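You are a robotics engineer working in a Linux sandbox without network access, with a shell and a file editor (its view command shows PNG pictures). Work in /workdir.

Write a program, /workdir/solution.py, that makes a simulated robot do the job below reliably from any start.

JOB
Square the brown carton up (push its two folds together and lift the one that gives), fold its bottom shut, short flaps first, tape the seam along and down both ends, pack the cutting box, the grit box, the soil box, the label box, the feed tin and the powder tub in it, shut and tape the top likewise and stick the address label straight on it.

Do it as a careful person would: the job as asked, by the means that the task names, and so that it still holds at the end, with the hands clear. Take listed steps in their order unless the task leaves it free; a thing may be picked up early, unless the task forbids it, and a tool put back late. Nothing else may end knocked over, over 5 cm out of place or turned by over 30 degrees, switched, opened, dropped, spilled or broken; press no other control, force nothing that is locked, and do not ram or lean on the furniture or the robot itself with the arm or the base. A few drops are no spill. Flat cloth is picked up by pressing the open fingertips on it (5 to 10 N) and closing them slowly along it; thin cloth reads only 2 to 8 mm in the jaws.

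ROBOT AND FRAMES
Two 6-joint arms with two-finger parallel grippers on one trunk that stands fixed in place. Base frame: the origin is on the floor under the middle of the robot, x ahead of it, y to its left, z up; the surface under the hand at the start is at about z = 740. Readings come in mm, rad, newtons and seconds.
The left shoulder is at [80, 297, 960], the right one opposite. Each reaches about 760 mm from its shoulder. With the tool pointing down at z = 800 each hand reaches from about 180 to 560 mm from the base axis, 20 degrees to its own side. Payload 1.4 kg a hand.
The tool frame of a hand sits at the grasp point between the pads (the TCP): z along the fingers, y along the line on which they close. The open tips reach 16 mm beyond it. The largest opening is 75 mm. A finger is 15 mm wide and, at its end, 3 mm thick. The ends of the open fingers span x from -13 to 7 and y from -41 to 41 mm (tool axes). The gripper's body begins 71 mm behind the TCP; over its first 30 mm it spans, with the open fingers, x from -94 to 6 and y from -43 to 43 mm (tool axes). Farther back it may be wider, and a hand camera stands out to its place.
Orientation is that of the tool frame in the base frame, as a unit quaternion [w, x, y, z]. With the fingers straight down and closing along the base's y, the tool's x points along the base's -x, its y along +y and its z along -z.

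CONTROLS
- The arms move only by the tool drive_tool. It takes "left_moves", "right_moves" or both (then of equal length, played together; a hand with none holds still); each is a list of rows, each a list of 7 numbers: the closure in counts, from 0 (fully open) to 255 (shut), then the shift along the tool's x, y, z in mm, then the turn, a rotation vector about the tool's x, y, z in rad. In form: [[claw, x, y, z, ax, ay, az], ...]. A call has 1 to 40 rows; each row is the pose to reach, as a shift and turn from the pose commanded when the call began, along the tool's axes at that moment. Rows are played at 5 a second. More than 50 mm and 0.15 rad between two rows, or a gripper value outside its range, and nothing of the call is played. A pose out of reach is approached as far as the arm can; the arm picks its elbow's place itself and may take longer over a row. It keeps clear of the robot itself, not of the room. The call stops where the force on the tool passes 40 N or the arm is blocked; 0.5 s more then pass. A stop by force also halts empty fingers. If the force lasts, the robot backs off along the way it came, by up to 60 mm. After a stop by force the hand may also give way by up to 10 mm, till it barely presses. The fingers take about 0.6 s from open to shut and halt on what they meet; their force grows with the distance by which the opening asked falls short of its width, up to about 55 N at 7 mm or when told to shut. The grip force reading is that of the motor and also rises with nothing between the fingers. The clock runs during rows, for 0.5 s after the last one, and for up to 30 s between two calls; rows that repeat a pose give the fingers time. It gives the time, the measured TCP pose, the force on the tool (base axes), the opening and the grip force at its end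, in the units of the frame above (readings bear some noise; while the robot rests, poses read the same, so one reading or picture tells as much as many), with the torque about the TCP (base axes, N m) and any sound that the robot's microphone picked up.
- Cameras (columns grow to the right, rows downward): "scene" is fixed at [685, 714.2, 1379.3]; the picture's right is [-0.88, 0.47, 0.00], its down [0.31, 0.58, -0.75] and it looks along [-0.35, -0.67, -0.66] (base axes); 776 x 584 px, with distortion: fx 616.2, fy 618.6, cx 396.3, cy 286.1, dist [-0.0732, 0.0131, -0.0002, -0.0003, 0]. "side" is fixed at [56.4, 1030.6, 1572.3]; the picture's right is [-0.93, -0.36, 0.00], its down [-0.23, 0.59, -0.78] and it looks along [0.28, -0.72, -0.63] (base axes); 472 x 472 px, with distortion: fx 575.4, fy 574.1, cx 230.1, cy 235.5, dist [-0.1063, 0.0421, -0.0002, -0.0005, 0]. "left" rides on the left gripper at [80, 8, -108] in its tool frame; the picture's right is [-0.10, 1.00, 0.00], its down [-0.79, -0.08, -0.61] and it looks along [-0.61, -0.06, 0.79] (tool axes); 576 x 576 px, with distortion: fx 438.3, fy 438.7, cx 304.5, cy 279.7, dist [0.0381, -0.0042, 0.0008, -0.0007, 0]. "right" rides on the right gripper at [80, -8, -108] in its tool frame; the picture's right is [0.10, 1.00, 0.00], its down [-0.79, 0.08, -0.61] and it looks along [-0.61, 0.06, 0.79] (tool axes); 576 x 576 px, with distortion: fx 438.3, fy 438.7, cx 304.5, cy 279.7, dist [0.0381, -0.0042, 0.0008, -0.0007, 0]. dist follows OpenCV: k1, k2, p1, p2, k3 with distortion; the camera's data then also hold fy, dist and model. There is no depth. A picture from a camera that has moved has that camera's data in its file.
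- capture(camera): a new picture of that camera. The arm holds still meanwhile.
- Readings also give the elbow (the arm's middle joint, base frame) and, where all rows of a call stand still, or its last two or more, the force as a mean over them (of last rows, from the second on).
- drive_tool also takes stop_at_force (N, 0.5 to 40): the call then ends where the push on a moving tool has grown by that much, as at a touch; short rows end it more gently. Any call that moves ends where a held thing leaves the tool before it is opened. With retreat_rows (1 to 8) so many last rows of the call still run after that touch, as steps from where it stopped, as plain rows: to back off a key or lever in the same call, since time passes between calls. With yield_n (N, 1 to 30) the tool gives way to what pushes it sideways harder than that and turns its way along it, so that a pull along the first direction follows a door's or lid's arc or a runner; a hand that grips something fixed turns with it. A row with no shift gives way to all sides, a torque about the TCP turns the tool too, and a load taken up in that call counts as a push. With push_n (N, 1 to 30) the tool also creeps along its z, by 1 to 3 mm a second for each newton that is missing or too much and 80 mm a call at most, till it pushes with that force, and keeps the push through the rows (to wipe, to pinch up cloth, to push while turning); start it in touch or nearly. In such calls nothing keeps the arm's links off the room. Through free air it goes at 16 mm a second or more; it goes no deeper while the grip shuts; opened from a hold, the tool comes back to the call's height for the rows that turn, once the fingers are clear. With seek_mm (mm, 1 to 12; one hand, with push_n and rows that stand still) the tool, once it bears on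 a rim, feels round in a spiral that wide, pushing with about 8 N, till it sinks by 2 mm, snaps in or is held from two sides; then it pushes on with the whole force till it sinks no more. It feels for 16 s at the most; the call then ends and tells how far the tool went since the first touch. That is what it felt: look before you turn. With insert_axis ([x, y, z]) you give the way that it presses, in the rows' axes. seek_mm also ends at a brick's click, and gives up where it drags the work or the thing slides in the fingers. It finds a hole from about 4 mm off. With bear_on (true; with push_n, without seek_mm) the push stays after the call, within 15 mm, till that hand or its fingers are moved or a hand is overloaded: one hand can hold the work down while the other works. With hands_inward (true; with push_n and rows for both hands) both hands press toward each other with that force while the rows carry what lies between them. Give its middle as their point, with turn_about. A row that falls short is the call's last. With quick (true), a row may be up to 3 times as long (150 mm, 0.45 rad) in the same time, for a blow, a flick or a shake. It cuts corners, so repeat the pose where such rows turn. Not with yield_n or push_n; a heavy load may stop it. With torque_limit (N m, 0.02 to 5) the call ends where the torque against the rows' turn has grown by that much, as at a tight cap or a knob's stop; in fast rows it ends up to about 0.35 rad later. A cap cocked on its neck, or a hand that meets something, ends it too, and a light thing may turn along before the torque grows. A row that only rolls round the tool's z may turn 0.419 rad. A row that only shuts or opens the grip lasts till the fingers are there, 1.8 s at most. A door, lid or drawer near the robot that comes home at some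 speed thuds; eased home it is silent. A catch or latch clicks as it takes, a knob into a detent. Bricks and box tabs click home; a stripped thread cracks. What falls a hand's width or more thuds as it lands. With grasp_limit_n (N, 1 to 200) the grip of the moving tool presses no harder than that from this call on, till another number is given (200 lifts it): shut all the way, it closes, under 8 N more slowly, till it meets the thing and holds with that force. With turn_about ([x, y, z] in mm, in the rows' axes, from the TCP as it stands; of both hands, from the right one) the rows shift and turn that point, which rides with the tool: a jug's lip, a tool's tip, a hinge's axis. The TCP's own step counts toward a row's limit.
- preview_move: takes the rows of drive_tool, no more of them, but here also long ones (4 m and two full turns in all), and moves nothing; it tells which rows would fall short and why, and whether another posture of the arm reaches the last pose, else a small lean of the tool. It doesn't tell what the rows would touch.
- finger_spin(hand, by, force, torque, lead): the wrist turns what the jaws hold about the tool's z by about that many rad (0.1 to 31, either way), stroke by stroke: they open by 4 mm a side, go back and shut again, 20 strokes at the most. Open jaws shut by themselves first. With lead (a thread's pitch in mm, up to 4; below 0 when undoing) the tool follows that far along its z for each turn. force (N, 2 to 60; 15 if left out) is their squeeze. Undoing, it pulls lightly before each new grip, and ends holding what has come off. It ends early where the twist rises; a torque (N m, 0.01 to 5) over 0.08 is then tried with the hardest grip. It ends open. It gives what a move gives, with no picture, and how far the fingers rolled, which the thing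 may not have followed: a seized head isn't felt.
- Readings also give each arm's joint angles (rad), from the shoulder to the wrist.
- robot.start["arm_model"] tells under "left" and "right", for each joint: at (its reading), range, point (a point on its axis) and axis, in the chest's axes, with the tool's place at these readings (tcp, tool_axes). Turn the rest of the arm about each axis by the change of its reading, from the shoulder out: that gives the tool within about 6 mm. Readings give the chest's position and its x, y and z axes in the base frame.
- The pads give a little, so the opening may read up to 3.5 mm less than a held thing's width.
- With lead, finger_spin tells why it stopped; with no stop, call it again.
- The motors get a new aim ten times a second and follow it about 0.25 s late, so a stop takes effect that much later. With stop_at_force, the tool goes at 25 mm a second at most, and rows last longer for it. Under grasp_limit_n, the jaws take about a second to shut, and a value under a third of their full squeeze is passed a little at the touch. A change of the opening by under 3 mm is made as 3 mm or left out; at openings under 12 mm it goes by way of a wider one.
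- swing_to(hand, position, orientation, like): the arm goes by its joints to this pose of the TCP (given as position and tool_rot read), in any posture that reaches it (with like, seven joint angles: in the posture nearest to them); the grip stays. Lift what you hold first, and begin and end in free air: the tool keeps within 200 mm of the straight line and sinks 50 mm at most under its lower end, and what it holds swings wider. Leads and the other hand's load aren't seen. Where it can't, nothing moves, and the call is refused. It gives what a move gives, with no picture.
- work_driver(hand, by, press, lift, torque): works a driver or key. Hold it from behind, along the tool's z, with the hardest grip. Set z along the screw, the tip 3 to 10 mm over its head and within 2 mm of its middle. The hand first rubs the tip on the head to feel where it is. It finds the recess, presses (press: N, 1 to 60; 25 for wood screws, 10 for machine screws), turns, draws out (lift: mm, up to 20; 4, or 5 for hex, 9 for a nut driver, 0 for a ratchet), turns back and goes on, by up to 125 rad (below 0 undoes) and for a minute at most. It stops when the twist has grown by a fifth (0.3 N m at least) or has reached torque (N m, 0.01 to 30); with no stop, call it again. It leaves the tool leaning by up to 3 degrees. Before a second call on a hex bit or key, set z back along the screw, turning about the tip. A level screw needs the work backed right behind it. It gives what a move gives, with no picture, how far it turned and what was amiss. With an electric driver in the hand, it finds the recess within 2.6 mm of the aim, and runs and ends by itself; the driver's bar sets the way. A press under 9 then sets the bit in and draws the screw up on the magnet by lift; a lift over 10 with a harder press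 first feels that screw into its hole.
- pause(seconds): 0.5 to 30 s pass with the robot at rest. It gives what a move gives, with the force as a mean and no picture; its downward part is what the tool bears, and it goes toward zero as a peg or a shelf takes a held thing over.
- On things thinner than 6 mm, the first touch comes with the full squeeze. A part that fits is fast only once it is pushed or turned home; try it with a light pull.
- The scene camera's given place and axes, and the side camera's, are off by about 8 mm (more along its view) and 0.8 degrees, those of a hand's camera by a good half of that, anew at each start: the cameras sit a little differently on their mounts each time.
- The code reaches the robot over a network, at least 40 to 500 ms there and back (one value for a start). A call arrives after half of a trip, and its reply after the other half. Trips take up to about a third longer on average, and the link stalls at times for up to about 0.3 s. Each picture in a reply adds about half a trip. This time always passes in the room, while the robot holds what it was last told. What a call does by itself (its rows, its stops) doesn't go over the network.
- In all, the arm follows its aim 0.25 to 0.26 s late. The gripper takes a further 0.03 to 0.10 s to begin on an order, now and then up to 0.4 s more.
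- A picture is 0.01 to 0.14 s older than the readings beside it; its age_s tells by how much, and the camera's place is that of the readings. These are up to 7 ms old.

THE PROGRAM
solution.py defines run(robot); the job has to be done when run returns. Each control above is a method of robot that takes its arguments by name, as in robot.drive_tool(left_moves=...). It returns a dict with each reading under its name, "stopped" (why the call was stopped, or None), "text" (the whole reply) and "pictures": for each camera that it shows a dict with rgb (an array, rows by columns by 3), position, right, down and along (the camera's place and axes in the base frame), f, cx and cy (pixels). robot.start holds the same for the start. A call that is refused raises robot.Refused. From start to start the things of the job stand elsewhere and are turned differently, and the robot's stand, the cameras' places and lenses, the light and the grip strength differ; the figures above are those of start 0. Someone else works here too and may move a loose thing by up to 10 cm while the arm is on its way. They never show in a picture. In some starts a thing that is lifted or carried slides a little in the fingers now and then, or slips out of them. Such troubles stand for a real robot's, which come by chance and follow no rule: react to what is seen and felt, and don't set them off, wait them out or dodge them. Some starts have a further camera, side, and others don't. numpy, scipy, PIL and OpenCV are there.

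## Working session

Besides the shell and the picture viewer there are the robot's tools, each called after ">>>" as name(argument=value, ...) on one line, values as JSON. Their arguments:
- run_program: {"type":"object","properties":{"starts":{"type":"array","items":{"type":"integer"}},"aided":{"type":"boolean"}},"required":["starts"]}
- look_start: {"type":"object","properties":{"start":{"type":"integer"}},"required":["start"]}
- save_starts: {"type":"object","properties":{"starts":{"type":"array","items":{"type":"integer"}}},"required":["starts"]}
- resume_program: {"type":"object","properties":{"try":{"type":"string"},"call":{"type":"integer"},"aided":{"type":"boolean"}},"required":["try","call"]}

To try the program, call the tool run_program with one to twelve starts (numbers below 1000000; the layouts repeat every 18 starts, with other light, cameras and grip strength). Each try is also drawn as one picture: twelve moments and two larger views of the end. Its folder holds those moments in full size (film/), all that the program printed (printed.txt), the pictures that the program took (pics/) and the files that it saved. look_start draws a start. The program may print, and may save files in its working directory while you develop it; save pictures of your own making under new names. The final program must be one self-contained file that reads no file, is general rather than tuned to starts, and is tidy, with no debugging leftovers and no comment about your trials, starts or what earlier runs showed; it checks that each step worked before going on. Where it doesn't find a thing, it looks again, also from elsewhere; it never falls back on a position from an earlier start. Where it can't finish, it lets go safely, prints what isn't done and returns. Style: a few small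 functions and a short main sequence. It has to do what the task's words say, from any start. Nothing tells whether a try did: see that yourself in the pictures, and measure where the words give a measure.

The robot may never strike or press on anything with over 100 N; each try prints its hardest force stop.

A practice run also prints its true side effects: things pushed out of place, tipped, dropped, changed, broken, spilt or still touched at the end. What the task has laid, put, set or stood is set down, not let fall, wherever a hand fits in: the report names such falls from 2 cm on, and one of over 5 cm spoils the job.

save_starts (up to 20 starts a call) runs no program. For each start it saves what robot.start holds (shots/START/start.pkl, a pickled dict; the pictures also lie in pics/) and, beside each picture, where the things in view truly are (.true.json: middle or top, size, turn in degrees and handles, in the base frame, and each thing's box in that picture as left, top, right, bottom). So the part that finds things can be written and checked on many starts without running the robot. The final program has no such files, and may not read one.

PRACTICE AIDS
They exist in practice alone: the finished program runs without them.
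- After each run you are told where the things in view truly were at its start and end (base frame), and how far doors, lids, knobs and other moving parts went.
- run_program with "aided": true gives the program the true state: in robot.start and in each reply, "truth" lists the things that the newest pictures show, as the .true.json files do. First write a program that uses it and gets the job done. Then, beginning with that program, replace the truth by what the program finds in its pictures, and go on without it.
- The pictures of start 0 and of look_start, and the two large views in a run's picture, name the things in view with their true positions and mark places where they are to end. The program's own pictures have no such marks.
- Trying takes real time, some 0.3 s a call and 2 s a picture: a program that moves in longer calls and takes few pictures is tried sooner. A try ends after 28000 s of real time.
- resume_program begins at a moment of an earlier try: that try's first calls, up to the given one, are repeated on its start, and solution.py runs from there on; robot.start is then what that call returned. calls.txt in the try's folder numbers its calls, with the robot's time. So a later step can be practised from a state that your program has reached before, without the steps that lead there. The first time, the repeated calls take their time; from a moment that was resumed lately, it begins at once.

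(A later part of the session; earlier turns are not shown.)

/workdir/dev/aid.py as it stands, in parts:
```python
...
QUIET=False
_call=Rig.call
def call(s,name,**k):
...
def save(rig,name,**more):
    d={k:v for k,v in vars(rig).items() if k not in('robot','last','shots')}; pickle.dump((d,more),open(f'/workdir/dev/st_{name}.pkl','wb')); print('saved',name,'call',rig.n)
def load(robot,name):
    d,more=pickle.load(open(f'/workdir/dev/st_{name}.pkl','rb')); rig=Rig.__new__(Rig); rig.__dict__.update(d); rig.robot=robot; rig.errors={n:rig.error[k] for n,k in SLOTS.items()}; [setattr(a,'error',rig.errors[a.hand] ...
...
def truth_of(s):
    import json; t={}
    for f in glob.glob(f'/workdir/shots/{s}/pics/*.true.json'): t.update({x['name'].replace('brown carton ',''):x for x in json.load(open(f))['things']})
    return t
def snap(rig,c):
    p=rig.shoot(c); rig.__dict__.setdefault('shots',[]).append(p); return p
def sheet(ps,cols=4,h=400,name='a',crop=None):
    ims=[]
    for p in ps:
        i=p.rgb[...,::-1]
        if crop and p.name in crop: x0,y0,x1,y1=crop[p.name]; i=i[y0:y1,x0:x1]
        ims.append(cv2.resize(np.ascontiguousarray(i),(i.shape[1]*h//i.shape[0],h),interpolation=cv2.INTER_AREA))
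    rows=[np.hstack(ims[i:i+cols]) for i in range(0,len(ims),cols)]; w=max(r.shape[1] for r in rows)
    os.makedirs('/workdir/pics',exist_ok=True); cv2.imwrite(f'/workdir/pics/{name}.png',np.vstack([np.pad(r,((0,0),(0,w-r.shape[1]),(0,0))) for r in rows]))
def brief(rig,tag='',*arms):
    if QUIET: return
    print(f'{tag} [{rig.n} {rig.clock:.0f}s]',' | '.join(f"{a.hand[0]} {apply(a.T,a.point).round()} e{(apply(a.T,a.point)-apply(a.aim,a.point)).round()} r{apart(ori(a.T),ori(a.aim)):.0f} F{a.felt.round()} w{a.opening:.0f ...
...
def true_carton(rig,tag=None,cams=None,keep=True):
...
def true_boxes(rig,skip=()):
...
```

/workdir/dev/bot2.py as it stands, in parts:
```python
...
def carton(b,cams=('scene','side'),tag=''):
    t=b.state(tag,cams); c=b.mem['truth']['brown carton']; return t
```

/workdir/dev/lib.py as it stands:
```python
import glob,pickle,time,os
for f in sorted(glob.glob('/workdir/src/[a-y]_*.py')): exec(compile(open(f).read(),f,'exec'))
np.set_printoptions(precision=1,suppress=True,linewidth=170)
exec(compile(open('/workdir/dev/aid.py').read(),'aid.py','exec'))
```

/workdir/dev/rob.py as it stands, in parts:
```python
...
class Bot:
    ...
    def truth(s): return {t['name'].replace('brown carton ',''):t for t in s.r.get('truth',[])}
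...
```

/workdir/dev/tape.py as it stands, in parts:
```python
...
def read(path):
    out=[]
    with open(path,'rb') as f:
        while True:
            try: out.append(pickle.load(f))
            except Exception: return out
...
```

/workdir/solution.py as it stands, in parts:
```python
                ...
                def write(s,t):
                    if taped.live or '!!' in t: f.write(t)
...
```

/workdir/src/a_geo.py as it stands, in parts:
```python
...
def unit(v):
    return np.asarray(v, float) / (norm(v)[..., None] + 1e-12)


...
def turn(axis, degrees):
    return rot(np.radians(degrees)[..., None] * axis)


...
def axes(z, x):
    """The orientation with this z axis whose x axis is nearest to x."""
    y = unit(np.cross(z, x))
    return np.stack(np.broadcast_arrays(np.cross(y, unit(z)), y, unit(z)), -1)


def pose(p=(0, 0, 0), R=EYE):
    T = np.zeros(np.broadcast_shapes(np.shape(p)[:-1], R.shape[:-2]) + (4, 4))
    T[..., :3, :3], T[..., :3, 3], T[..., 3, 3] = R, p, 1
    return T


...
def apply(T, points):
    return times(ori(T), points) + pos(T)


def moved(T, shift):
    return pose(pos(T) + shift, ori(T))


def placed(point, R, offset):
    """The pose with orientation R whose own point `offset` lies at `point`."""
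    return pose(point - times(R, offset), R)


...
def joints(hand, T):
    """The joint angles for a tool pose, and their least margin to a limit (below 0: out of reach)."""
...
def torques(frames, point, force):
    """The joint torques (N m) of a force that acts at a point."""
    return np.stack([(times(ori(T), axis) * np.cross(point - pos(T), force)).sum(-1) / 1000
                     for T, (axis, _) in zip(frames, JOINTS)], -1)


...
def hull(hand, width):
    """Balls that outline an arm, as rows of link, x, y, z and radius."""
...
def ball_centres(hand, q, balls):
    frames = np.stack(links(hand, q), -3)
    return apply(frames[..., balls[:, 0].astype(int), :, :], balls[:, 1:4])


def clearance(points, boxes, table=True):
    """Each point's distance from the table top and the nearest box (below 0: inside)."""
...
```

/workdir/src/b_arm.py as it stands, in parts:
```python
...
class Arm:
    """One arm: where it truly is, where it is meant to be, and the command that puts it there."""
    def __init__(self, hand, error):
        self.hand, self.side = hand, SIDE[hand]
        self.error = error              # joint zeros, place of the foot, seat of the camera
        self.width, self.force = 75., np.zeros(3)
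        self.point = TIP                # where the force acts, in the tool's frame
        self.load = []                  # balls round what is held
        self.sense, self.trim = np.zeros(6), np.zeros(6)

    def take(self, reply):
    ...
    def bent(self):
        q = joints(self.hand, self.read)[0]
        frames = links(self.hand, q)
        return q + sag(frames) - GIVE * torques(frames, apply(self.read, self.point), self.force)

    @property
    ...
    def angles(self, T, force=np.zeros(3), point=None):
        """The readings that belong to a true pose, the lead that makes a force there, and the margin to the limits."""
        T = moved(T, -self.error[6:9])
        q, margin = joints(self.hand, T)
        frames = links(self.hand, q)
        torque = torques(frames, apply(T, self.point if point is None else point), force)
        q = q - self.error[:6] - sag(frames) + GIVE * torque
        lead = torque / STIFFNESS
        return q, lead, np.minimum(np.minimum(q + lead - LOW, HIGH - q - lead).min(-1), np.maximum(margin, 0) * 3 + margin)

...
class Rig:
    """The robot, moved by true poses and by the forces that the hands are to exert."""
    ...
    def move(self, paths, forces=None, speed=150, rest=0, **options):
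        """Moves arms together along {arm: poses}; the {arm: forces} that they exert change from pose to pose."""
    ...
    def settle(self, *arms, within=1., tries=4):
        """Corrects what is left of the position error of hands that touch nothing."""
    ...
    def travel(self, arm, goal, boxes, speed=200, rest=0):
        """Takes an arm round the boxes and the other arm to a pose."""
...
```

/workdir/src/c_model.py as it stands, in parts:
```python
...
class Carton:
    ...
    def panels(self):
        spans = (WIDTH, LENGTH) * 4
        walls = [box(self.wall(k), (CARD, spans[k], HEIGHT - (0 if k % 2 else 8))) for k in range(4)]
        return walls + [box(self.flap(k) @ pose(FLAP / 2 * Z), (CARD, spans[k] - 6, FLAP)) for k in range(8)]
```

>>> resume_program(try="044_start0", call=148, aided=true)

```text
start 0: the program ran to its end; ended at 303 s after 22 calls; force stops 0; side effects: pk carton back bottom is still touched; pk carton front bottom is still touched; picture: runs/050_start0/film.png
truly, at the start (base frame, mm): brown carton middle [429.0, 21.0, 742.0], turned -90.0 degrees; cutting box middle [272.0, 385.0, 760.0], turned 95.0 degrees; brown carton inside top [384.0, 21.0, 828.0], turned -90.0 degrees; grit box middle [316.0, 240.0, 759.0], turned 174.0 degrees; soil box middle [412.0, 363.0, 760.0], turned -18.0 degrees; label box middle [443.0, 209.0, 752.0], turned 26.0 degrees; feed tin middle [526.0, 367.0, 759.0], turned 14.0 degrees; powder tub middle [561.0, 184.0, 760.0], turned 93.0 degrees; address label middle [611.0, -191.0, 815.0], turned -98.0 degrees; brown carton front bottom flap middle [335.0, 22.0, 742.0], turned to 0.0 degrees (shut 90.0, open 0.0); brown carton left bottom flap middle [339.0, 57.0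, 749.0], turned to 0.0 degrees (shut 90.0, open 0.0); brown carton back bottom flap middle [334.0, -148.0, 752.0], turned to 0.0 degrees (shut 90.0, open 0.0); brown carton left wall middle [429.0, 56.0, 749.0], turned to 2.0 degrees (shut 90.0, open 0.0); brown carton back wall middle [428.0, -149.0, 752.0], turned to 178.0 degrees (shut 90.0, open 0.0); brown carton left top flap middle [519.0, 56.0, 749.0], turned to 0.0 degrees (shut 90.0, open 0.0); brown carton front top flap middle [523.0, 21.0, 742.0], turned to 0.0 degrees (shut 90.0, open 0.0)
truly, at the end (base frame, mm): brown carton middle [407.0, -125.0, 876.0], turned -2.0 degrees; cutting box middle [272.0, 385.0, 760.0], turned 95.0 degrees; brown carton inside top [410.0, -38.0, 921.0], turned -2.0 degrees; grit box middle [316.0, 240.0, 759.0], turned 174.0 degrees; soil box middle [412.0, 363.0, 760.0], turned -18.0 degrees; label box middle [443.0, 209.0, 752.0], turned 26.0 degrees; feed tin middle [526.0, 367.0, 759.0], turned 14.0 degrees; powder tub middle [561.0, 184.0, 760.0], turned 93.0 degrees; address label middle [611.0, -191.0, 815.0], turned -98.0 degrees; brown carton left bottom flap middle [328.0, -34.0, 923.0], turned to 90.4 degrees (shut 90.0, open 0.0); brown carton back bottom flap middle [405.0, 6.0, 927.0], turned to 90.3 degrees (shut 90.0, open 0.0); brown carton front bottom flap middle [408.0, -82.0, 927.0], turned to 90.3 degrees (shut 90.0, open 0.0); brown carton left wall middle [285.0, -34.0, 876.0], turned to 92.1 degrees (shut 90.0, open 0.0); brown carton right bottom flap middle [485.0, -43.0, 921.0], turned to 92.2 degrees (shut 90.0, open 0.0); brown carton back wall middle [406.0, 49.0, 876.0], turned to 87.9 degrees (shut 90.0, open 0.0); brown carton right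 wall middle [528.0, -42.0, 876.0], turned to 92.1 degrees (shut 90.0, open 0.0)
truly, parts that move: brown carton front bottom flap turns from 90 (shut) to 0 (open) degrees: 0 at the start, -1.3 to 90.3 on the way, 90.3 at the end; brown carton left bottom flap turns from 90 (shut) to 0 (open) degrees: 0 at the start, 0 to 147.8 on the way, 90.4 at the end; brown carton back bottom flap turns from 90 (shut) to 0 (open) degrees: 0 at the start, -1.4 to 90.3 on the way, 90.3 at the end; brown carton left wall turns from 90 (shut) to 0 (open) degrees: 2 at the start, 2 to 92.1 on the way, 92.1 at the end; brown carton back wall turns from 90 (shut) to 0 (open) degrees: 178 at the start, 87.9 to 178 on the way, 87.9 at the end; brown carton left top flap turns from 90 (shut) to 0 (open) degrees: 0 at the start, 0 to 0.2 on the way, 0.2 at the end; brown carton front top flap turns from 90 (shut) to 0 (open) degrees: 0 at the start, 0 to 1.8 on the way, 0 at the end; brown carton right bottom flap turns from 90 (shut) to 0 (open) degrees: 77.7 at the start, 77.7 to 151.7 on the way, 92.2 at the end
```

```bash
cd /workdir; cat dev/log*.txt
```

```text
tape 080801_0 replays 0
start [150 258s] at [407. -29. 876.] x [100.  -1.  -0.] z [  0.   0. 100.] corner 88 [78. -1. 77. -1.  0.  2.  0.  2.]
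  short (0, 2) [ 1.6 28.7  3.   8.7] [[(-12, 26, 158), (-12, 26, 158), (-12, 26, 158), (-12, 26, 158)], [(30, 69, -75), (35, 52, -101), (47, 44, -126), (60, 35, -125)]]
  short (2, 0) [ 1.5 23.3  3.2 25.9] [[(-32, 16, 156), (-32, 16, 156), (-32, 16, 156), (-84, 11, 152)], [(100, 46, -110), (100, 46, -60), (112, 37, -43), (92, 31, -38)]]
short held [154 282s] l [494. -26. 871.] e[ -0.   3. -10.] r1 F[-8.  2. -0.] w0 | r [322. -30. 885.] e[ 2. -0.  4.] r0 F[ 2. -2.  6.] w0
short held [156 282s] at [404. -27. 879.] x [100.  -2.   2.] z [ -2.   0. 100.] corner 88 [152.  -1. 148.  -1.   0.   2.   0.   2.]
short [160 286s] at [406. -27. 876.] x [100.  -1.  -0.] z [  0.  -0. 100.] corner 88 [92. -1. 90. -1.  0.  2.  0.  2.]
  long 0.3 [(72, 24, 162), (72, 24, 162), (72, 24, 162), (72, 24, 162), (72, 24, 162)] 0.0 [(-45, 49, 134), (-45, 49, 134), (-45, 49, 134), (-45, 49, 134), (-45, 49, 134)]
long [163 298s] l [372.  -1. 936.] e[12.  1.  7.] r3 F[1. 0. 7.] w0 | r [418. -52. 931.] e[-35.  -0.   3.] r7 F[-12.  -3.   8.] w0
long [165 298s] at [407. -28. 876.] x [100.  -4.   0.] z [ -0.   0. 100.] corner 92 [92. 90. 90. 90.  0.  2.  0.  2.]
held [168 303s] l [348. -15. 935.] e[11.  9.  6.] r4 F[ 1.  3. 16.] w65 | r [447. -67. 985.] e[ -1.   1. -10.] r1 F[-1.  1. -2.] w0
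held [170 303s] at [406. -38. 876.] x [100.  -3.  -0.] z [  0.  -0. 100.] corner 92 [92. 90. 90. 90.  0.  2.  0.  2.]
saved held call 170
```

```bash
cd /workdir/dev; cat > t1.py <<'E'
from lib import *
def gun_at(p,s,b): return pose(p,np.stack([-cos(b)*s-sin(b)*Z,-sin(b)*s+cos(b)*Z,np.cross(Z,s)],-1))
guns=[]
for i in range(18):
    t=[v for k,v in truth_of(i).items() if 'tape' in k or 'gun' in k]
    if t: guns.append((*t[0]['centre'],t[0]['yaw']))
print(len(guns),guns[:18])
if not guns: guns=[(395,-446,769,10),(505,-372,769,5),(359,-511,769,19),(459,-461,769,2)]
G=A([pose(A(g[:3])+turn(Z,float(g[3]))@[141.5,-50.5,0],turn(Z,float(g[3]))) for g in guns])
keys=((-135.5,-50,88),(-135.5,0,88),(-123,12,70),(0,12,65),(123,12,62),(135.5,0,45),(135.5,-50,45),(135.5,-50,58))
res=[]
for way in (1,-1):
  for tilt in range(-50,61,10):
    grip=pose((-190,33,-2),axes(-cos(tilt)*Z+sin(tilt)*X,way*X))
    pick=joints('right',G@grip)[1]
    for h in range(60,241,15):
      s=A([cos(h),sin(h),0]); best=(-9,)
      for cx in (380,420,460):
        for cy in (-150,-100,-50,0):
          T=A([gun_at(A([cx,cy,top+z])+a*s,s,b) for top in (929,848) for a,z,b in keys])@grip
          q,m=joints('right',T); r=(clearance(ball_centres('right',q,hull('right',22)),[PLATFORM,*COLUMNS])-hull('right',22)[:,4]).min()
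          best=max(best,(min(m.min(),r/100),cx,cy))
      if best[0]>.08: res.append((way,tilt,h,round(best[0],2),best[1:],round(pick.min(),2),round(np.median(pick),2)))
for r in res:
    if r[0]==-1 or r[3]>.25: print(*r)
E
python3 t1.py | head -90
```

```text
1 [(459.0, -461.0, 769.0, 10.0)]
1 0 90 0.31 (460, -100) -0.35 -0.35
1 0 105 0.45 (460, -50) -0.35 -0.35
1 0 120 0.3 (460, 0) -0.35 -0.35
1 0 135 0.28 (460, 0) -0.35 -0.35
1 10 90 0.36 (460, -150) -0.3 -0.3
1 10 105 0.5 (460, -150) -0.3 -0.3
1 10 120 0.56 (460, -150) -0.3 -0.3
1 10 135 0.32 (460, 0) -0.3 -0.3
1 20 105 0.45 (460, -150) -0.27 -0.27
1 20 120 0.57 (460, -150) -0.27 -0.27
1 20 135 0.34 (460, 0) -0.27 -0.27
1 30 120 0.55 (460, -150) -0.25 -0.25
1 30 135 0.39 (460, -50) -0.25 -0.25
1 40 120 0.37 (460, -150) -0.26 -0.26
1 40 135 0.26 (420, -50) -0.26 -0.26
```

```bash
cd /workdir/dev; python3 - <<'E'
from lib import *
def gun_at(p,s,b): return pose(p,np.stack([-cos(b)*s-sin(b)*Z,-sin(b)*s+cos(b)*Z,np.cross(Z,s)],-1))
keys=((-135.5,-50,88),(-135.5,0,88),(-123,12,70),(0,12,65),(123,12,62),(135.5,0,45),(135.5,-50,45),(135.5,-50,58))
H=hull('right',22)
for tilt in (0,15,30,45):
  grip=pose((-190,33,-2),axes(-cos(tilt)*Z+sin(tilt)*X,X))
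  for h in (90,105,120,135,150,165,180):
    s=A([cos(h),sin(h),0]); out=[]
    for cx in (360,400,440,480):
        row=[]
        for cy in (-150,-100,-50,0,50):
          T=A([gun_at(A([cx,cy,top+z])+a*s,s,b) for top in (929,848) for a,z,b in keys])@grip
          q,m=joints('right',T); r=(clearance(ball_centres('right',q,H),[PLATFORM,*COLUMNS])-H[:,4]).min()
          v=min(m.min(),r/100); row.append('%2d'%(100*v) if v>0 else ' .')
        out.append(' '.join(row))
    print(tilt,h,' | '.join(out))
import glob
for f in sorted(glob.glob('tr_*.pkl')):
    t=pickle.load(open(f,'rb')); print(f,[(k,v['centre'],v['yaw']) for k,v in t.items() if 'tape' in k or k=='leaflet'])
E
```

```text
0 90  .  0  6  .  . |  9 11 16  .  . | 22 24 14  .  . | 37 38  .  .  .
0 105 13 11 14  4  . | 26 25 27 28  . | 36 37 38 37  . | 45 45 45 25  .
0 120  .  .  .  .  . | 23 23 23 23 14 | 25 28 28 28 28 | 28 32 33 34 34
0 135  .  .  .  .  . |  .  .  .  .  . | 12 13 13 13 13 | 14 21 28 28 28
0 150  .  .  .  .  . |  .  .  .  .  . |  .  .  .  .  . |  0  9 15 17 17
0 165  .  .  .  .  . |  .  .  .  .  . |  .  .  .  .  . |  .  .  7  8  8
0 180  .  .  .  .  . |  .  .  .  .  . |  .  .  .  .  . |  .  .  .  .  .
15 90 19  .  .  .  . | 24  .  .  .  . | 28  .  .  .  . | 16  .  .  .  .
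15 105 17 17 17  .  . | 36 33 22  .  . | 44 40 18  .  . | 48 46  9  .  .
15 120  .  .  .  .  . | 19 19 19 19  2 | 55 54 52 51  7 | 56 52 50 45  1
15 135  .  .  .  .  . |  .  .  .  .  . | 16 16 16 16 16 | 47 51 51 51 51
15 150  .  .  .  .  . |  .  .  .  .  . |  8  8  8  8  8 | 15 18 18 18 18
15 165  .  .  .  .  . |  .  .  .  .  . |  .  0  8  7  . |  .  .  .  .  .
15 180  .  .  .  .  . |  .  .  .  .  . |  .  .  .  .  . |  .  .  .  .  .
30 90  .  .  .  .  . |  .  .  .  .  . |  .  .  .  .  . |  .  .  .  .  .
30 105  9  .  .  .  . | 20  .  .  .  . | 20  .  .  .  . | 15  .  .  .  .
30 120  9  9  8  .  . | 16 16 16  .  . | 47 47 19  .  . | 54 51 16  .  .
30 135  9  9  9  9  . |  9  9  9  9  9 | 24 24 24 24 19 | 17 23 24 20 11
30 150  9  9  9  9  9 |  9  9  9  9  9 |  .  5  7  3  . |  .  .  .  .  .
30 165  5  9  9  9  6 |  .  .  .  .  . |  .  .  .  .  . |  .  .  .  .  .
30 180  .  .  .  .  . |  .  .  .  .  . |  .  .  .  .  . |  .  .  .  .  .
45 90  .  .  .  .  . |  .  .  .  .  . |  .  .  .  .  . |  .  .  .  .  .
45 105  .  .  .  .  . |  .  .  .  .  . |  .  .  .  .  . |  .  .  .  .  .
45 120  .  .  .  .  . |  6  .  .  .  . | 22  .  .  .  . |  4  .  .  .  .
45 135 27 20  4  .  . | 21 25 22  .  . |  .  .  .  .  . |  .  .  .  .  .
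45 150  7 14 13  6  . |  .  .  .  .  . |  .  .  .  .  . |  .  .  .  .  .
45 165  .  .  .  .  . |  .  .  .  .  . |  .  .  .  .  . |  .  .  .  .  .
45 180  .  .  .  .  . |  .  .  .  .  . |  .  .  .  .  . |  .  .  .  .  .
tr_325_-85.pkl [('green tape gun', [359.0, -511.0, 769.0], 10.0), ('leaflet', [664.0, 20.0, 873.0], -90.0)]
tr_325_15.pkl [('green tape gun', [359.0, -411.0, 769.0], 10.0), ('leaflet', [664.0, 120.0, 873.0], -90.0)]
tr_340_21.pkl [('green tape gun', [505.0, -372.0, 769.0], 2.0), ('leaflet', [714.0, 120.0, 873.0], -90.0)]
tr_363_-22.pkl [('green tape gun', [461.0, -401.0, 769.0], 5.0), ('leaflet', [718.0, 98.0, 873.0], -88.0)]
tr_427_-56.pkl [('green tape gun', [591.0, -486.0, 769.0], 12.0)]
tr_429_21.pkl [('green tape gun', [395.0, -446.0, 769.0], 19.0), ('leaflet', [712.0, 126.0, 873.0], -89.0)]
tr_450_-51.pkl [('green tape gun', [568.0, -433.0, 769.0], -1.0), ('leaflet', [762.0, 98.0, 873.0], -90.0)]
```

```bash
cd /workdir/dev; python3 - <<'E'
from lib import *
def gun_at(p,s,b): return pose(p,np.stack([-cos(b)*s-sin(b)*Z,-sin(b)*s+cos(b)*Z,np.cross(Z,s)],-1))
keys=((-135.5,-50,88),(-135.5,0,88),(-123,12,70),(0,12,65),(123,12,62),(135.5,0,45),(135.5,-50,45),(135.5,-50,58))
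H=hull('right',22)
for tilt in (0,10,20,30):
  grip=pose((-190,33,-2),axes(-cos(tilt)*Z+sin(tilt)*X,X)); s=A([cos(177),sin(177),0])
  for top in (929,848):
    T=A([gun_at(A([406,-38,top+z])+a*s,s,b) for a,z,b in keys])@grip
    q,m=joints('right',T); r=(clearance(ball_centres('right',q,H),[PLATFORM,*COLUMNS])-H[:,4]).min(1)
    print(tilt,top,(m*100).round(),r.round(),np.degrees(q[[0,3,7]]).round().tolist())
for i in range(18):
    t=truth_of(i); f=t.get('brown carton'); 
    its=A([t[k]['centre'][:2] for k in t if k.endswith(('box','tin','tub'))])
    l=t.get('address label',{}); print(i,f and (f['centre'][:2],f['yaw']),'label',l.get('centre',[0,0])[:2],l.get('yaw'),'items',its.astype(int).tolist())
E
```

```text
0 929 [20. 20. 24. 38. 54. 31. 11. 25.] [52. 52. 58. 60. 31. 16. 17. 25.] [[10.0, 39.0, 77.0, -26.0, 77.0, -2.0], [21.0, -12.0, 127.0, -26.0, 66.0, -25.0], [46.0, -45.0, 161.0, -25.0, 41.0, -32.0]]
0 848 [ 20.  20.  24.  38.  24.  -0. -17.  -2.] [ 51.  52.  56.  63.  37.  14. -35.  -5.] [[10.0, 45.0, 86.0, -41.0, 77.0, -2.0], [21.0, -4.0, 141.0, -47.0, 66.0, -25.0], [46.0, -25.0, 176.0, -61.0, 41.0, -32.0]]
10 929 [27.  9. 37. 52. 70. 43. 23. 39.] [51. 51. 58. 59. 32. 21. 20. 23.] [[11.0, 42.0, 56.0, 27.0, 72.0, -36.0], [24.0, -14.0, 118.0, 3.0, 58.0, -40.0], [53.0, -47.0, 153.0, -6.0, 29.0, -37.0]]
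10 848 [27. 27. 37. 52. 38. 11. -7.  9.] [51. 51. 57. 61. 32. 22. -6. 30.] [[11.0, 43.0, 73.0, 9.0, 72.0, -36.0], [24.0, -10.0, 134.0, -16.0, 58.0, -40.0], [53.0, -39.0, 170.0, -31.0, 29.0, -37.0]]
20 929 [ -6. -29.  53.  71.  86.  55.  35.  53.] [51. 51. 57. 60. 37. 26. 25. 28.] [[13.0, 59.0, 14.0, 69.0, 64.0, -51.0], [27.0, -13.0, 109.0, 21.0, 48.0, -47.0], [60.0, -44.0, 145.0, 7.0, 15.0, -38.0]]
20 848 [35. 14. 53. 71. 52. 23.  5. 22.] [51. 50. 57. 60. 33. 26. 13. 32.] [[13.0, 47.0, 56.0, 39.0, 64.0, -51.0], [27.0, -12.0, 127.0, 2.0, 48.0, -47.0], [60.0, -41.0, 163.0, -14.0, 15.0, -38.0]]
30 929 [-29. -58.  40.  90.  97.  69.  48.  67.] [50. 50. 55. 61. 43. 33. 32. 35.] [[15.0, 57.0, 14.0, 79.0, 55.0, -57.0], [32.0, -10.0, 100.0, 34.0, 36.0, -50.0], [67.0, -39.0, 137.0, 18.0, 3.0, -37.0]]
30 848 [ 10. -13.  72.  90.  66.  36.  18.  35.] [50. 50. 57. 60. 39. 32. 15. 36.] [[15.0, 54.0, 37.0, 60.0, 55.0, -57.0], [32.0, -11.0, 120.0, 16.0, 36.0, -50.0], [67.0, -38.0, 155.0, -2.0, 3.0, -37.0]]
0 ([429.0, 21.0], -90.0) label [611.0, -191.0] -98.0 items [[272, 385], [316, 240], [412, 363], [443, 209], [526, 367], [561, 184]]
1 ([340.0, 21.0], -86.0) label [698.0, -201.0] -100.0 items [[280, 230], [399, 218], [258, 367], [406, 402], [525, 59], [551, -21]]
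2 ([325.0, -85.0], -90.0) label [550.0, -310.0] -90.0 items [[264, 311], [262, 190], [526, 287], [384, 205], [393, 319], [513, 77]]
3 ([363.0, -22.0], -83.0) label [650.0, -217.0] -112.0 items [[454, 362], [364, 221], [307, 348], [504, 251], [550, 342], [555, 182]]
4 ([427.0, -56.0], -83.0) label [814.0, -263.0] -83.0 items [[509, 241], [430, 145], [635, 305], [516, 332], [683, 80], [594, 162]]
5 ([450.0, -51.0], -115.0) label [745.0, -257.0] -80.0 items [[375, 316], [418, 154], [567, 254], [483, 375], [619, 29], [556, 147]]
6 ([325.0, 15.0], -90.0) label [550.0, -210.0] -90.0 items [[208, 409], [230, 225], [389, 348], [424, 193], [524, 159], [535, 385]]
7 ([433.0, 44.0], -104.0) label [625.0, -250.0] -87.0 items [[296, 263], [475, 398], [392, 247], [250, 163], [603, 365], [500, 240]]
8 ([486.0, -33.0], -108.0) label [658.0, -227.0] -101.0 items [[404, 311], [399, 203], [487, 405], [524, 255], [362, 410], [618, 302]]
9 ([426.0, 5.0], -95.0) label [736.0, -245.0] -95.0 items [[416, 270], [380, 394], [521, 325], [645, 331], [634, 173], [761, 382]]
10 ([451.0, -159.0], -103.0) label [654.0, -393.0] -88.0 items [[323, 193], [359, 61], [485, 51], [461, 162], [563, 178], [715, 197]]
11 ([325.0, -35.0], -90.0) label [550.0, -260.0] -90.0 items [[247, 220], [240, 356], [411, 264], [292, 116], [518, 287], [197, 140]]
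12 ([425.0, -35.0], -90.0) label [650.0, -260.0] -90.0 items [[314, 261], [474, 246], [460, 351], [349, 157], [294, 351], [589, 201]]
13 ([525.0, -135.0], -90.0) label [750.0, -360.0] -90.0 items [[449, 236], [453, 90], [636, 256], [370, 52], [598, 145], [729, 236]]
14 ([450.0, -80.0], -115.0) label [646.0, -308.0] -84.0 items [[500, 267], [385, 111], [600, 132], [392, 239], [655, 296], [497, 120]]
15 ([325.0, -85.0], -90.0) label [550.0, -310.0] -90.0 items [[220, 153], [236, 296], [360, 317], [360, 82], [453, 202], [509, -31]]
16 ([407.0, -55.0], -95.0) label [650.0, -260.0] -90.0 items [[327, 344], [462, 359], [606, 184], [333, 255], [567, 306], [623, -40]]
17 ([415.0, 95.0], -90.0) label [667.0, -128.0] -83.0 items [[236, 433], [309, 307], [366, 438], [417, 323], [512, 347], [513, 461]]
```

```bash
cd /workdir; python3 - <<'E'
s=open('src/b_arm.py').read()
s=s.replace("""        self.load = []                  # balls round what is held
""","""        self.load = []                  # balls round what is held
        self.weight, self.centre = 0., TIP
""")
s=s.replace("""        return q + sag(frames) - GIVE * torques(frames, apply(self.read, self.point), self.force)
""","""        return q + sag(frames) - GIVE * self.torque(frames, self.force, self.point)

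    def torque(self, frames, force, point):
        return torques(frames, apply(frames[-1], point), force) + torques(frames, apply(frames[-1], self.centre), self.weight * Z)
""")
s=s.replace("""        torque = torques(frames, apply(T, self.point if point is None else point), force)
""","""        torque = self.torque(frames, force, self.point if point is None else point)
""")
open('src/b_arm.py','w').write(s)
s=open('dev/aid.py').read()
s=s.replace("_call=Rig.call","Arm.weight,Arm.centre=0.,TIP\n_call=Rig.call")
s+='''
def true_gun(rig):
    t=rig.truth['green tape gun']; R=turn(Z,float(t['yaw'])); return pose(A(t['centre'])+R@[141.5,-50.5,0],R)
'''
open('dev/aid.py','w').write(s)
E
cat > src/i_tape.py <<'E'


# ---------------------------------------------------------------- the tape gun
# Its frame lies in the roller: x from the handle toward the roller, y toward the roll and the blade, z along the roller.

ROLLER, GUN_WEIGHT = 12., 4.7
GUN_MIDDLE, GUN_BALANCE = A([-141.5, 50.5, 0]), A([-115., 48, 0])
GUN_BALLS = A([(0, 0, z, 13) for z in (-17, 17)] + [(-102 + 28 * cos(a), 58 + 28 * sin(a), 0, 33) for a in range(0, 360, 60)]
              + [(-35, 12, 0, 28), (-240, 33, 0, 18), (-280, 33, 0, 18)])
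TAPING_GRIP = pose((-187, 33, -2), turn(Y, -10) @ axes(-Z, X))
SHIFTING_GRIP = pose((-180, 33, -2), axes(-Z, -X))


def gun_box(gun):
    return box(gun @ pose(GUN_MIDDLE), (307, 125, 58))


def take_gun(rig, gun, grip, room):
    arm, at = rig.right, gun @ grip
    arm.width, arm.point = 60, np.zeros(3)
    rig.travel(arm, moved(at, -55 * at[:3, 2]), room + [gun_box(gun)])
    rig.settle(arm, within=2, tries=2)
    rig.move({arm: at}, speed=70)
    rig.settle(arm, within=1.5, tries=2)
    rig.grip(arm, 0); brief(rig, 'gun gripped', arm)  # DEV
    arm.load = list(np.c_[apply(inv(grip), GUN_BALLS[:, :3]), GUN_BALLS[:, 3]])
    arm.weight, arm.centre = GUN_WEIGHT, apply(inv(grip), GUN_BALANCE)
    rig.move({arm: moved(at, 25 * Z)}, speed=60); brief(rig, 'gun lifted', arm)  # DEV


def leave_gun(rig, gun, grip):
    arm, at = rig.right, gun @ grip
    arm.point = np.zeros(3)
    rig.move({arm: [moved(at, 25 * Z), moved(at, 3 * Z)]}, speed=90)
    arm.weight, arm.load = 0, []
    rig.move({arm: moved(at, -Z)}, speed=30, rest=2); brief(rig, 'gun down', arm)  # DEV
    rig.grip(arm, 60)
    rig.move({arm: moved(at, -60 * at[:3, 2])})


def turn_gun(rig, gun, degrees, room):
    """Turns the lying gun about its middle."""
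    turned = placed(apply(gun, GUN_MIDDLE), turn(Z, degrees) @ ori(gun), GUN_MIDDLE)
    take_gun(rig, gun, SHIFTING_GRIP, room)
    leave_gun(rig, turned, SHIFTING_GRIP)
    return turned


def roller_path(carton, way, plan):
    """Gun poses and forces for a plan of (distance along the tape from the seam's middle, gun's slope, press, gap)."""
    half, top, arc, poses, forces = LENGTH / 2 + CARD, HEIGHT / 2 + CARD / 2, 20, [], []
    for run, slope, press, gap in plan:
        bend = np.clip((abs(run) - half) / arc, 0, 1) * 90 * np.sign(run)
        out, on = sin(bend) * way + cos(bend) * Z, cos(bend) * way - sin(bend) * Z
        touch = pos(carton.T) + np.clip(run, -half, half) * way + (top - max(0, abs(run) - half - arc)) * Z
        poses.append(pose(touch + (ROLLER + gap) * out, axes(np.cross(Z, way), -cos(slope) * way - sin(slope) * Z)))
        forces.append(press * (.3 * on - out))
    return A(poses) @ TAPING_GRIP, A(forces)
E
cat > dev/exp.py <<'E'
from lib import *
REPLAY=False
def run(robot):
    rig,m=load(robot,'held'); c=true_carton(rig,'start'); room=true_boxes(rig,['green tape gun']); R=rig.right; L=rig.left
    boxes=room+c.panels()
    gun=turn_gun(rig,true_gun(rig),45.,boxes); snap(rig,'scene'); print(rig.truth['green tape gun'],apply(gun,GUN_MIDDLE))
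    take_gun(rig,gun,TAPING_GRIP,boxes); way=-unit(c.T[:3,0]*[1,1,0])
    R.point=apply(inv(TAPING_GRIP),np.zeros(3))
    p,f=roller_path(c,way,[(-193,88,0,30)]); print(R.angles(p)[2])
    rig.move({R:moved(R.aim,60*Z)}); rig.travel(R,p[0],boxes,speed=150); rig.settle(R,within=2); brief(rig,'ready'); 
    true_carton(rig,'ready',['scene','side','right']); print(rig.truth['green tape gun'],apply(R.T@inv(TAPING_GRIP),GUN_MIDDLE))
    save(rig,'ready',c=c,room=room,gun=gun,way=way); sheet(rig.shots[2:],4,400)
E
rm -f dev/log*
```

```text
(no output)
```

>>> resume_program(try="050_start0", call=170, aided=true)

```text
start 0: the program ran to its end; ended at 349 s after 32 calls; force stops 1, the hardest at 40 N; side effects: pk carton back bottom is still touched; pk carton front bottom is still touched; pk gun is still touched; picture: runs/051_start0/film.png
truly, at the start (base frame, mm): brown carton middle [429.0, 21.0, 742.0], turned -90.0 degrees; cutting box middle [272.0, 385.0, 760.0], turned 95.0 degrees; brown carton inside top [384.0, 21.0, 828.0], turned -90.0 degrees; grit box middle [316.0, 240.0, 759.0], turned 174.0 degrees; soil box middle [412.0, 363.0, 760.0], turned -18.0 degrees; label box middle [443.0, 209.0, 752.0], turned 26.0 degrees; feed tin middle [526.0, 367.0, 759.0], turned 14.0 degrees; powder tub middle [561.0, 184.0, 760.0], turned 93.0 degrees; address label middle [611.0, -191.0, 815.0], turned -98.0 degrees; brown carton front bottom flap middle [335.0, 22.0, 742.0], turned to 0.0 degrees (shut 90.0, open 0.0); brown carton left bottom flap middle [339.0, 57.0, 749.0], turned to 0.0 degrees (shut 90.0, open 0.0); brown carton back bottom flap middle [334.0, -148.0, 752.0], turned to 0.0 degrees (shut 90.0, open 0.0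); brown carton left wall middle [429.0, 56.0, 749.0], turned to 2.0 degrees (shut 90.0, open 0.0); brown carton back wall middle [428.0, -149.0, 752.0], turned to 178.0 degrees (shut 90.0, open 0.0); brown carton left top flap middle [519.0, 56.0, 749.0], turned to 0.0 degrees (shut 90.0, open 0.0); brown carton front top flap middle [523.0, 21.0, 742.0], turned to 0.0 degrees (shut 90.0, open 0.0)
truly, at the end (base frame, mm): brown carton middle [409.0, -132.0, 876.0], turned 2.0 degrees; cutting box middle [272.0, 385.0, 760.0], turned 95.0 degrees; brown carton inside top [407.0, -45.0, 921.0], turned 2.0 degrees; grit box middle [316.0, 240.0, 759.0], turned 174.0 degrees; soil box middle [412.0, 363.0, 760.0], turned -18.0 degrees; label box middle [443.0, 209.0, 752.0], turned 26.0 degrees; feed tin middle [526.0, 367.0, 759.0], turned 14.0 degrees; powder tub middle [561.0, 184.0, 760.0], turned 93.0 degrees; address label middle [611.0, -191.0, 815.0], turned -98.0 degrees; brown carton left bottom flap middle [330.0, -48.0, 923.0], turned to 89.9 degrees (shut 90.0, open 0.0); brown carton back bottom flap middle [409.0, -1.0, 936.0], turned to 77.9 degrees (shut 90.0, open 0.0); green tape gun middle [598.0, -56.0, 949.0], turned -145.0 degrees; brown carton front bottom flap middle [408.0, -90.0, 939.0], turned to 74.4 degrees (shut 90.0, open 0.0); brown carton left wall middle [287.0, -49.0, 876.0], turned to 88.7 degrees (shut 90.0, open 0.0); brown carton back wall middle [408.0, 42.0, 876.0], turned to 91.3 degrees (shut 90.0, open 0.0); brown carton right bottom flap middle [487.0, -42.0, 922.0], turned to 92.1 degrees (shut 90.0, open 0.0)
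truly, parts that move: brown carton front bottom flap turns from 90 (shut) to 0 (open) degrees: 0 at the start, -1.3 to 90.3 on the way, 74.4 at the end; brown carton left bottom flap turns from 90 (shut) to 0 (open) degrees: 0 at the start, 0 to 147.8 on the way, 89.9 at the end; brown carton back bottom flap turns from 90 (shut) to 0 (open) degrees: 0 at the start, -1.4 to 90.3 on the way, 77.9 at the end; brown carton left wall turns from 90 (shut) to 0 (open) degrees: 2 at the start, 2 to 92.1 on the way, 88.7 at the end; brown carton back wall turns from 90 (shut) to 0 (open) degrees: 178 at the start, 87.9 to 178 on the way, 91.3 at the end; brown carton left top flap turns from 90 (shut) to 0 (open) degrees: 0 at the start, 0 to 0.2 on the way, 0.2 at the end; brown carton front top flap turns from 90 (shut) to 0 (open) degrees: 0 at the start, -0.4 to 1.8 on the way, -0.4 at the end; brown carton right bottom flap turns from 90 (shut) to 0 (open) degrees: 77.7 at the start, 77.7 to 151.7 on the way, 92.1 at the end
```

```bash
cd /workdir; cat dev/log*.txt
```

```text
tape 081241_0 replays 0
start [172 303s] at [406. -38. 876.] x [100.  -3.  -0.] z [  0.  -0. 100.] corner 92 [92. 90. 90. 90.  0.  2.  0.  2.]
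  > 179 ['stopped in row 1 (right hand): the force on the tool passed its limit at 40 N (the readings are from after the stop); the comman [([0.0, 0.0, -1.0], [-25.0, 39.0, 101.0, 44.0, 1.0, -46.0])]
gun gripped [179 313s] r [ 364. -473.  783.] e[0. 0. 0.] r0 F[ 0.  0. -1.] w22
gun lifted [180 314s] r [ 363. -475.  788.] e[-2.  0. -4.] r1 F[ 1. -1. -6.] w22
gun down [182 318s] r [ 396. -489.  783.] e[ 2. -0. 17.] r1 F[-1.  0. 12.] w22
{'name': 'green tape gun', 'centre': [395.0, -438.0, 769.0], 'size': [307.0, 125.0, 58.0], 'yaw': 64.0, 'tilt': 0, 'foot_top_z': [740.0, 798.0], 'handles': [[369.0, -529.0, 769.0]], 'n': 185} [ 395. -446.  769.]
gun gripped [192 335s] r [ 389. -494.  766.] e[-1.  1. -1.] r1 F[0. 1. 0.] w22
gun lifted [193 336s] r [ 392. -495.  790.] e[ 1. -0. -2.] r1 F[ 2. -0. -6.] w22
[-0.1]
ready [199 348s] l [360. -27. 956.] e[24. -3. 27.] r7 F[0. 1. 3.] w65 | r [556. -52. 818.] e[-15.  -8. -61.] r5 F[-4.  0. -7.] w22
ready [202 348s] at [409. -45. 876.] x [100.   3.   0.] z [ -0.   0. 100.] corner 89 [92. 78. 90. 74.  0.  2.  0.  2.]
{'name': 'green tape gun', 'centre': [598.0, -56.0, 949.0], 'size': [307.0, 125.0, 58.0], 'yaw': -145.0, 'tilt': 89, 'foot_top_z': [793.0, 1105.0], 'handles': [[584.0, -53.0, 1043.0]], 'n': 202} [614.4 -49.1 957.1]
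saved ready call 202
```

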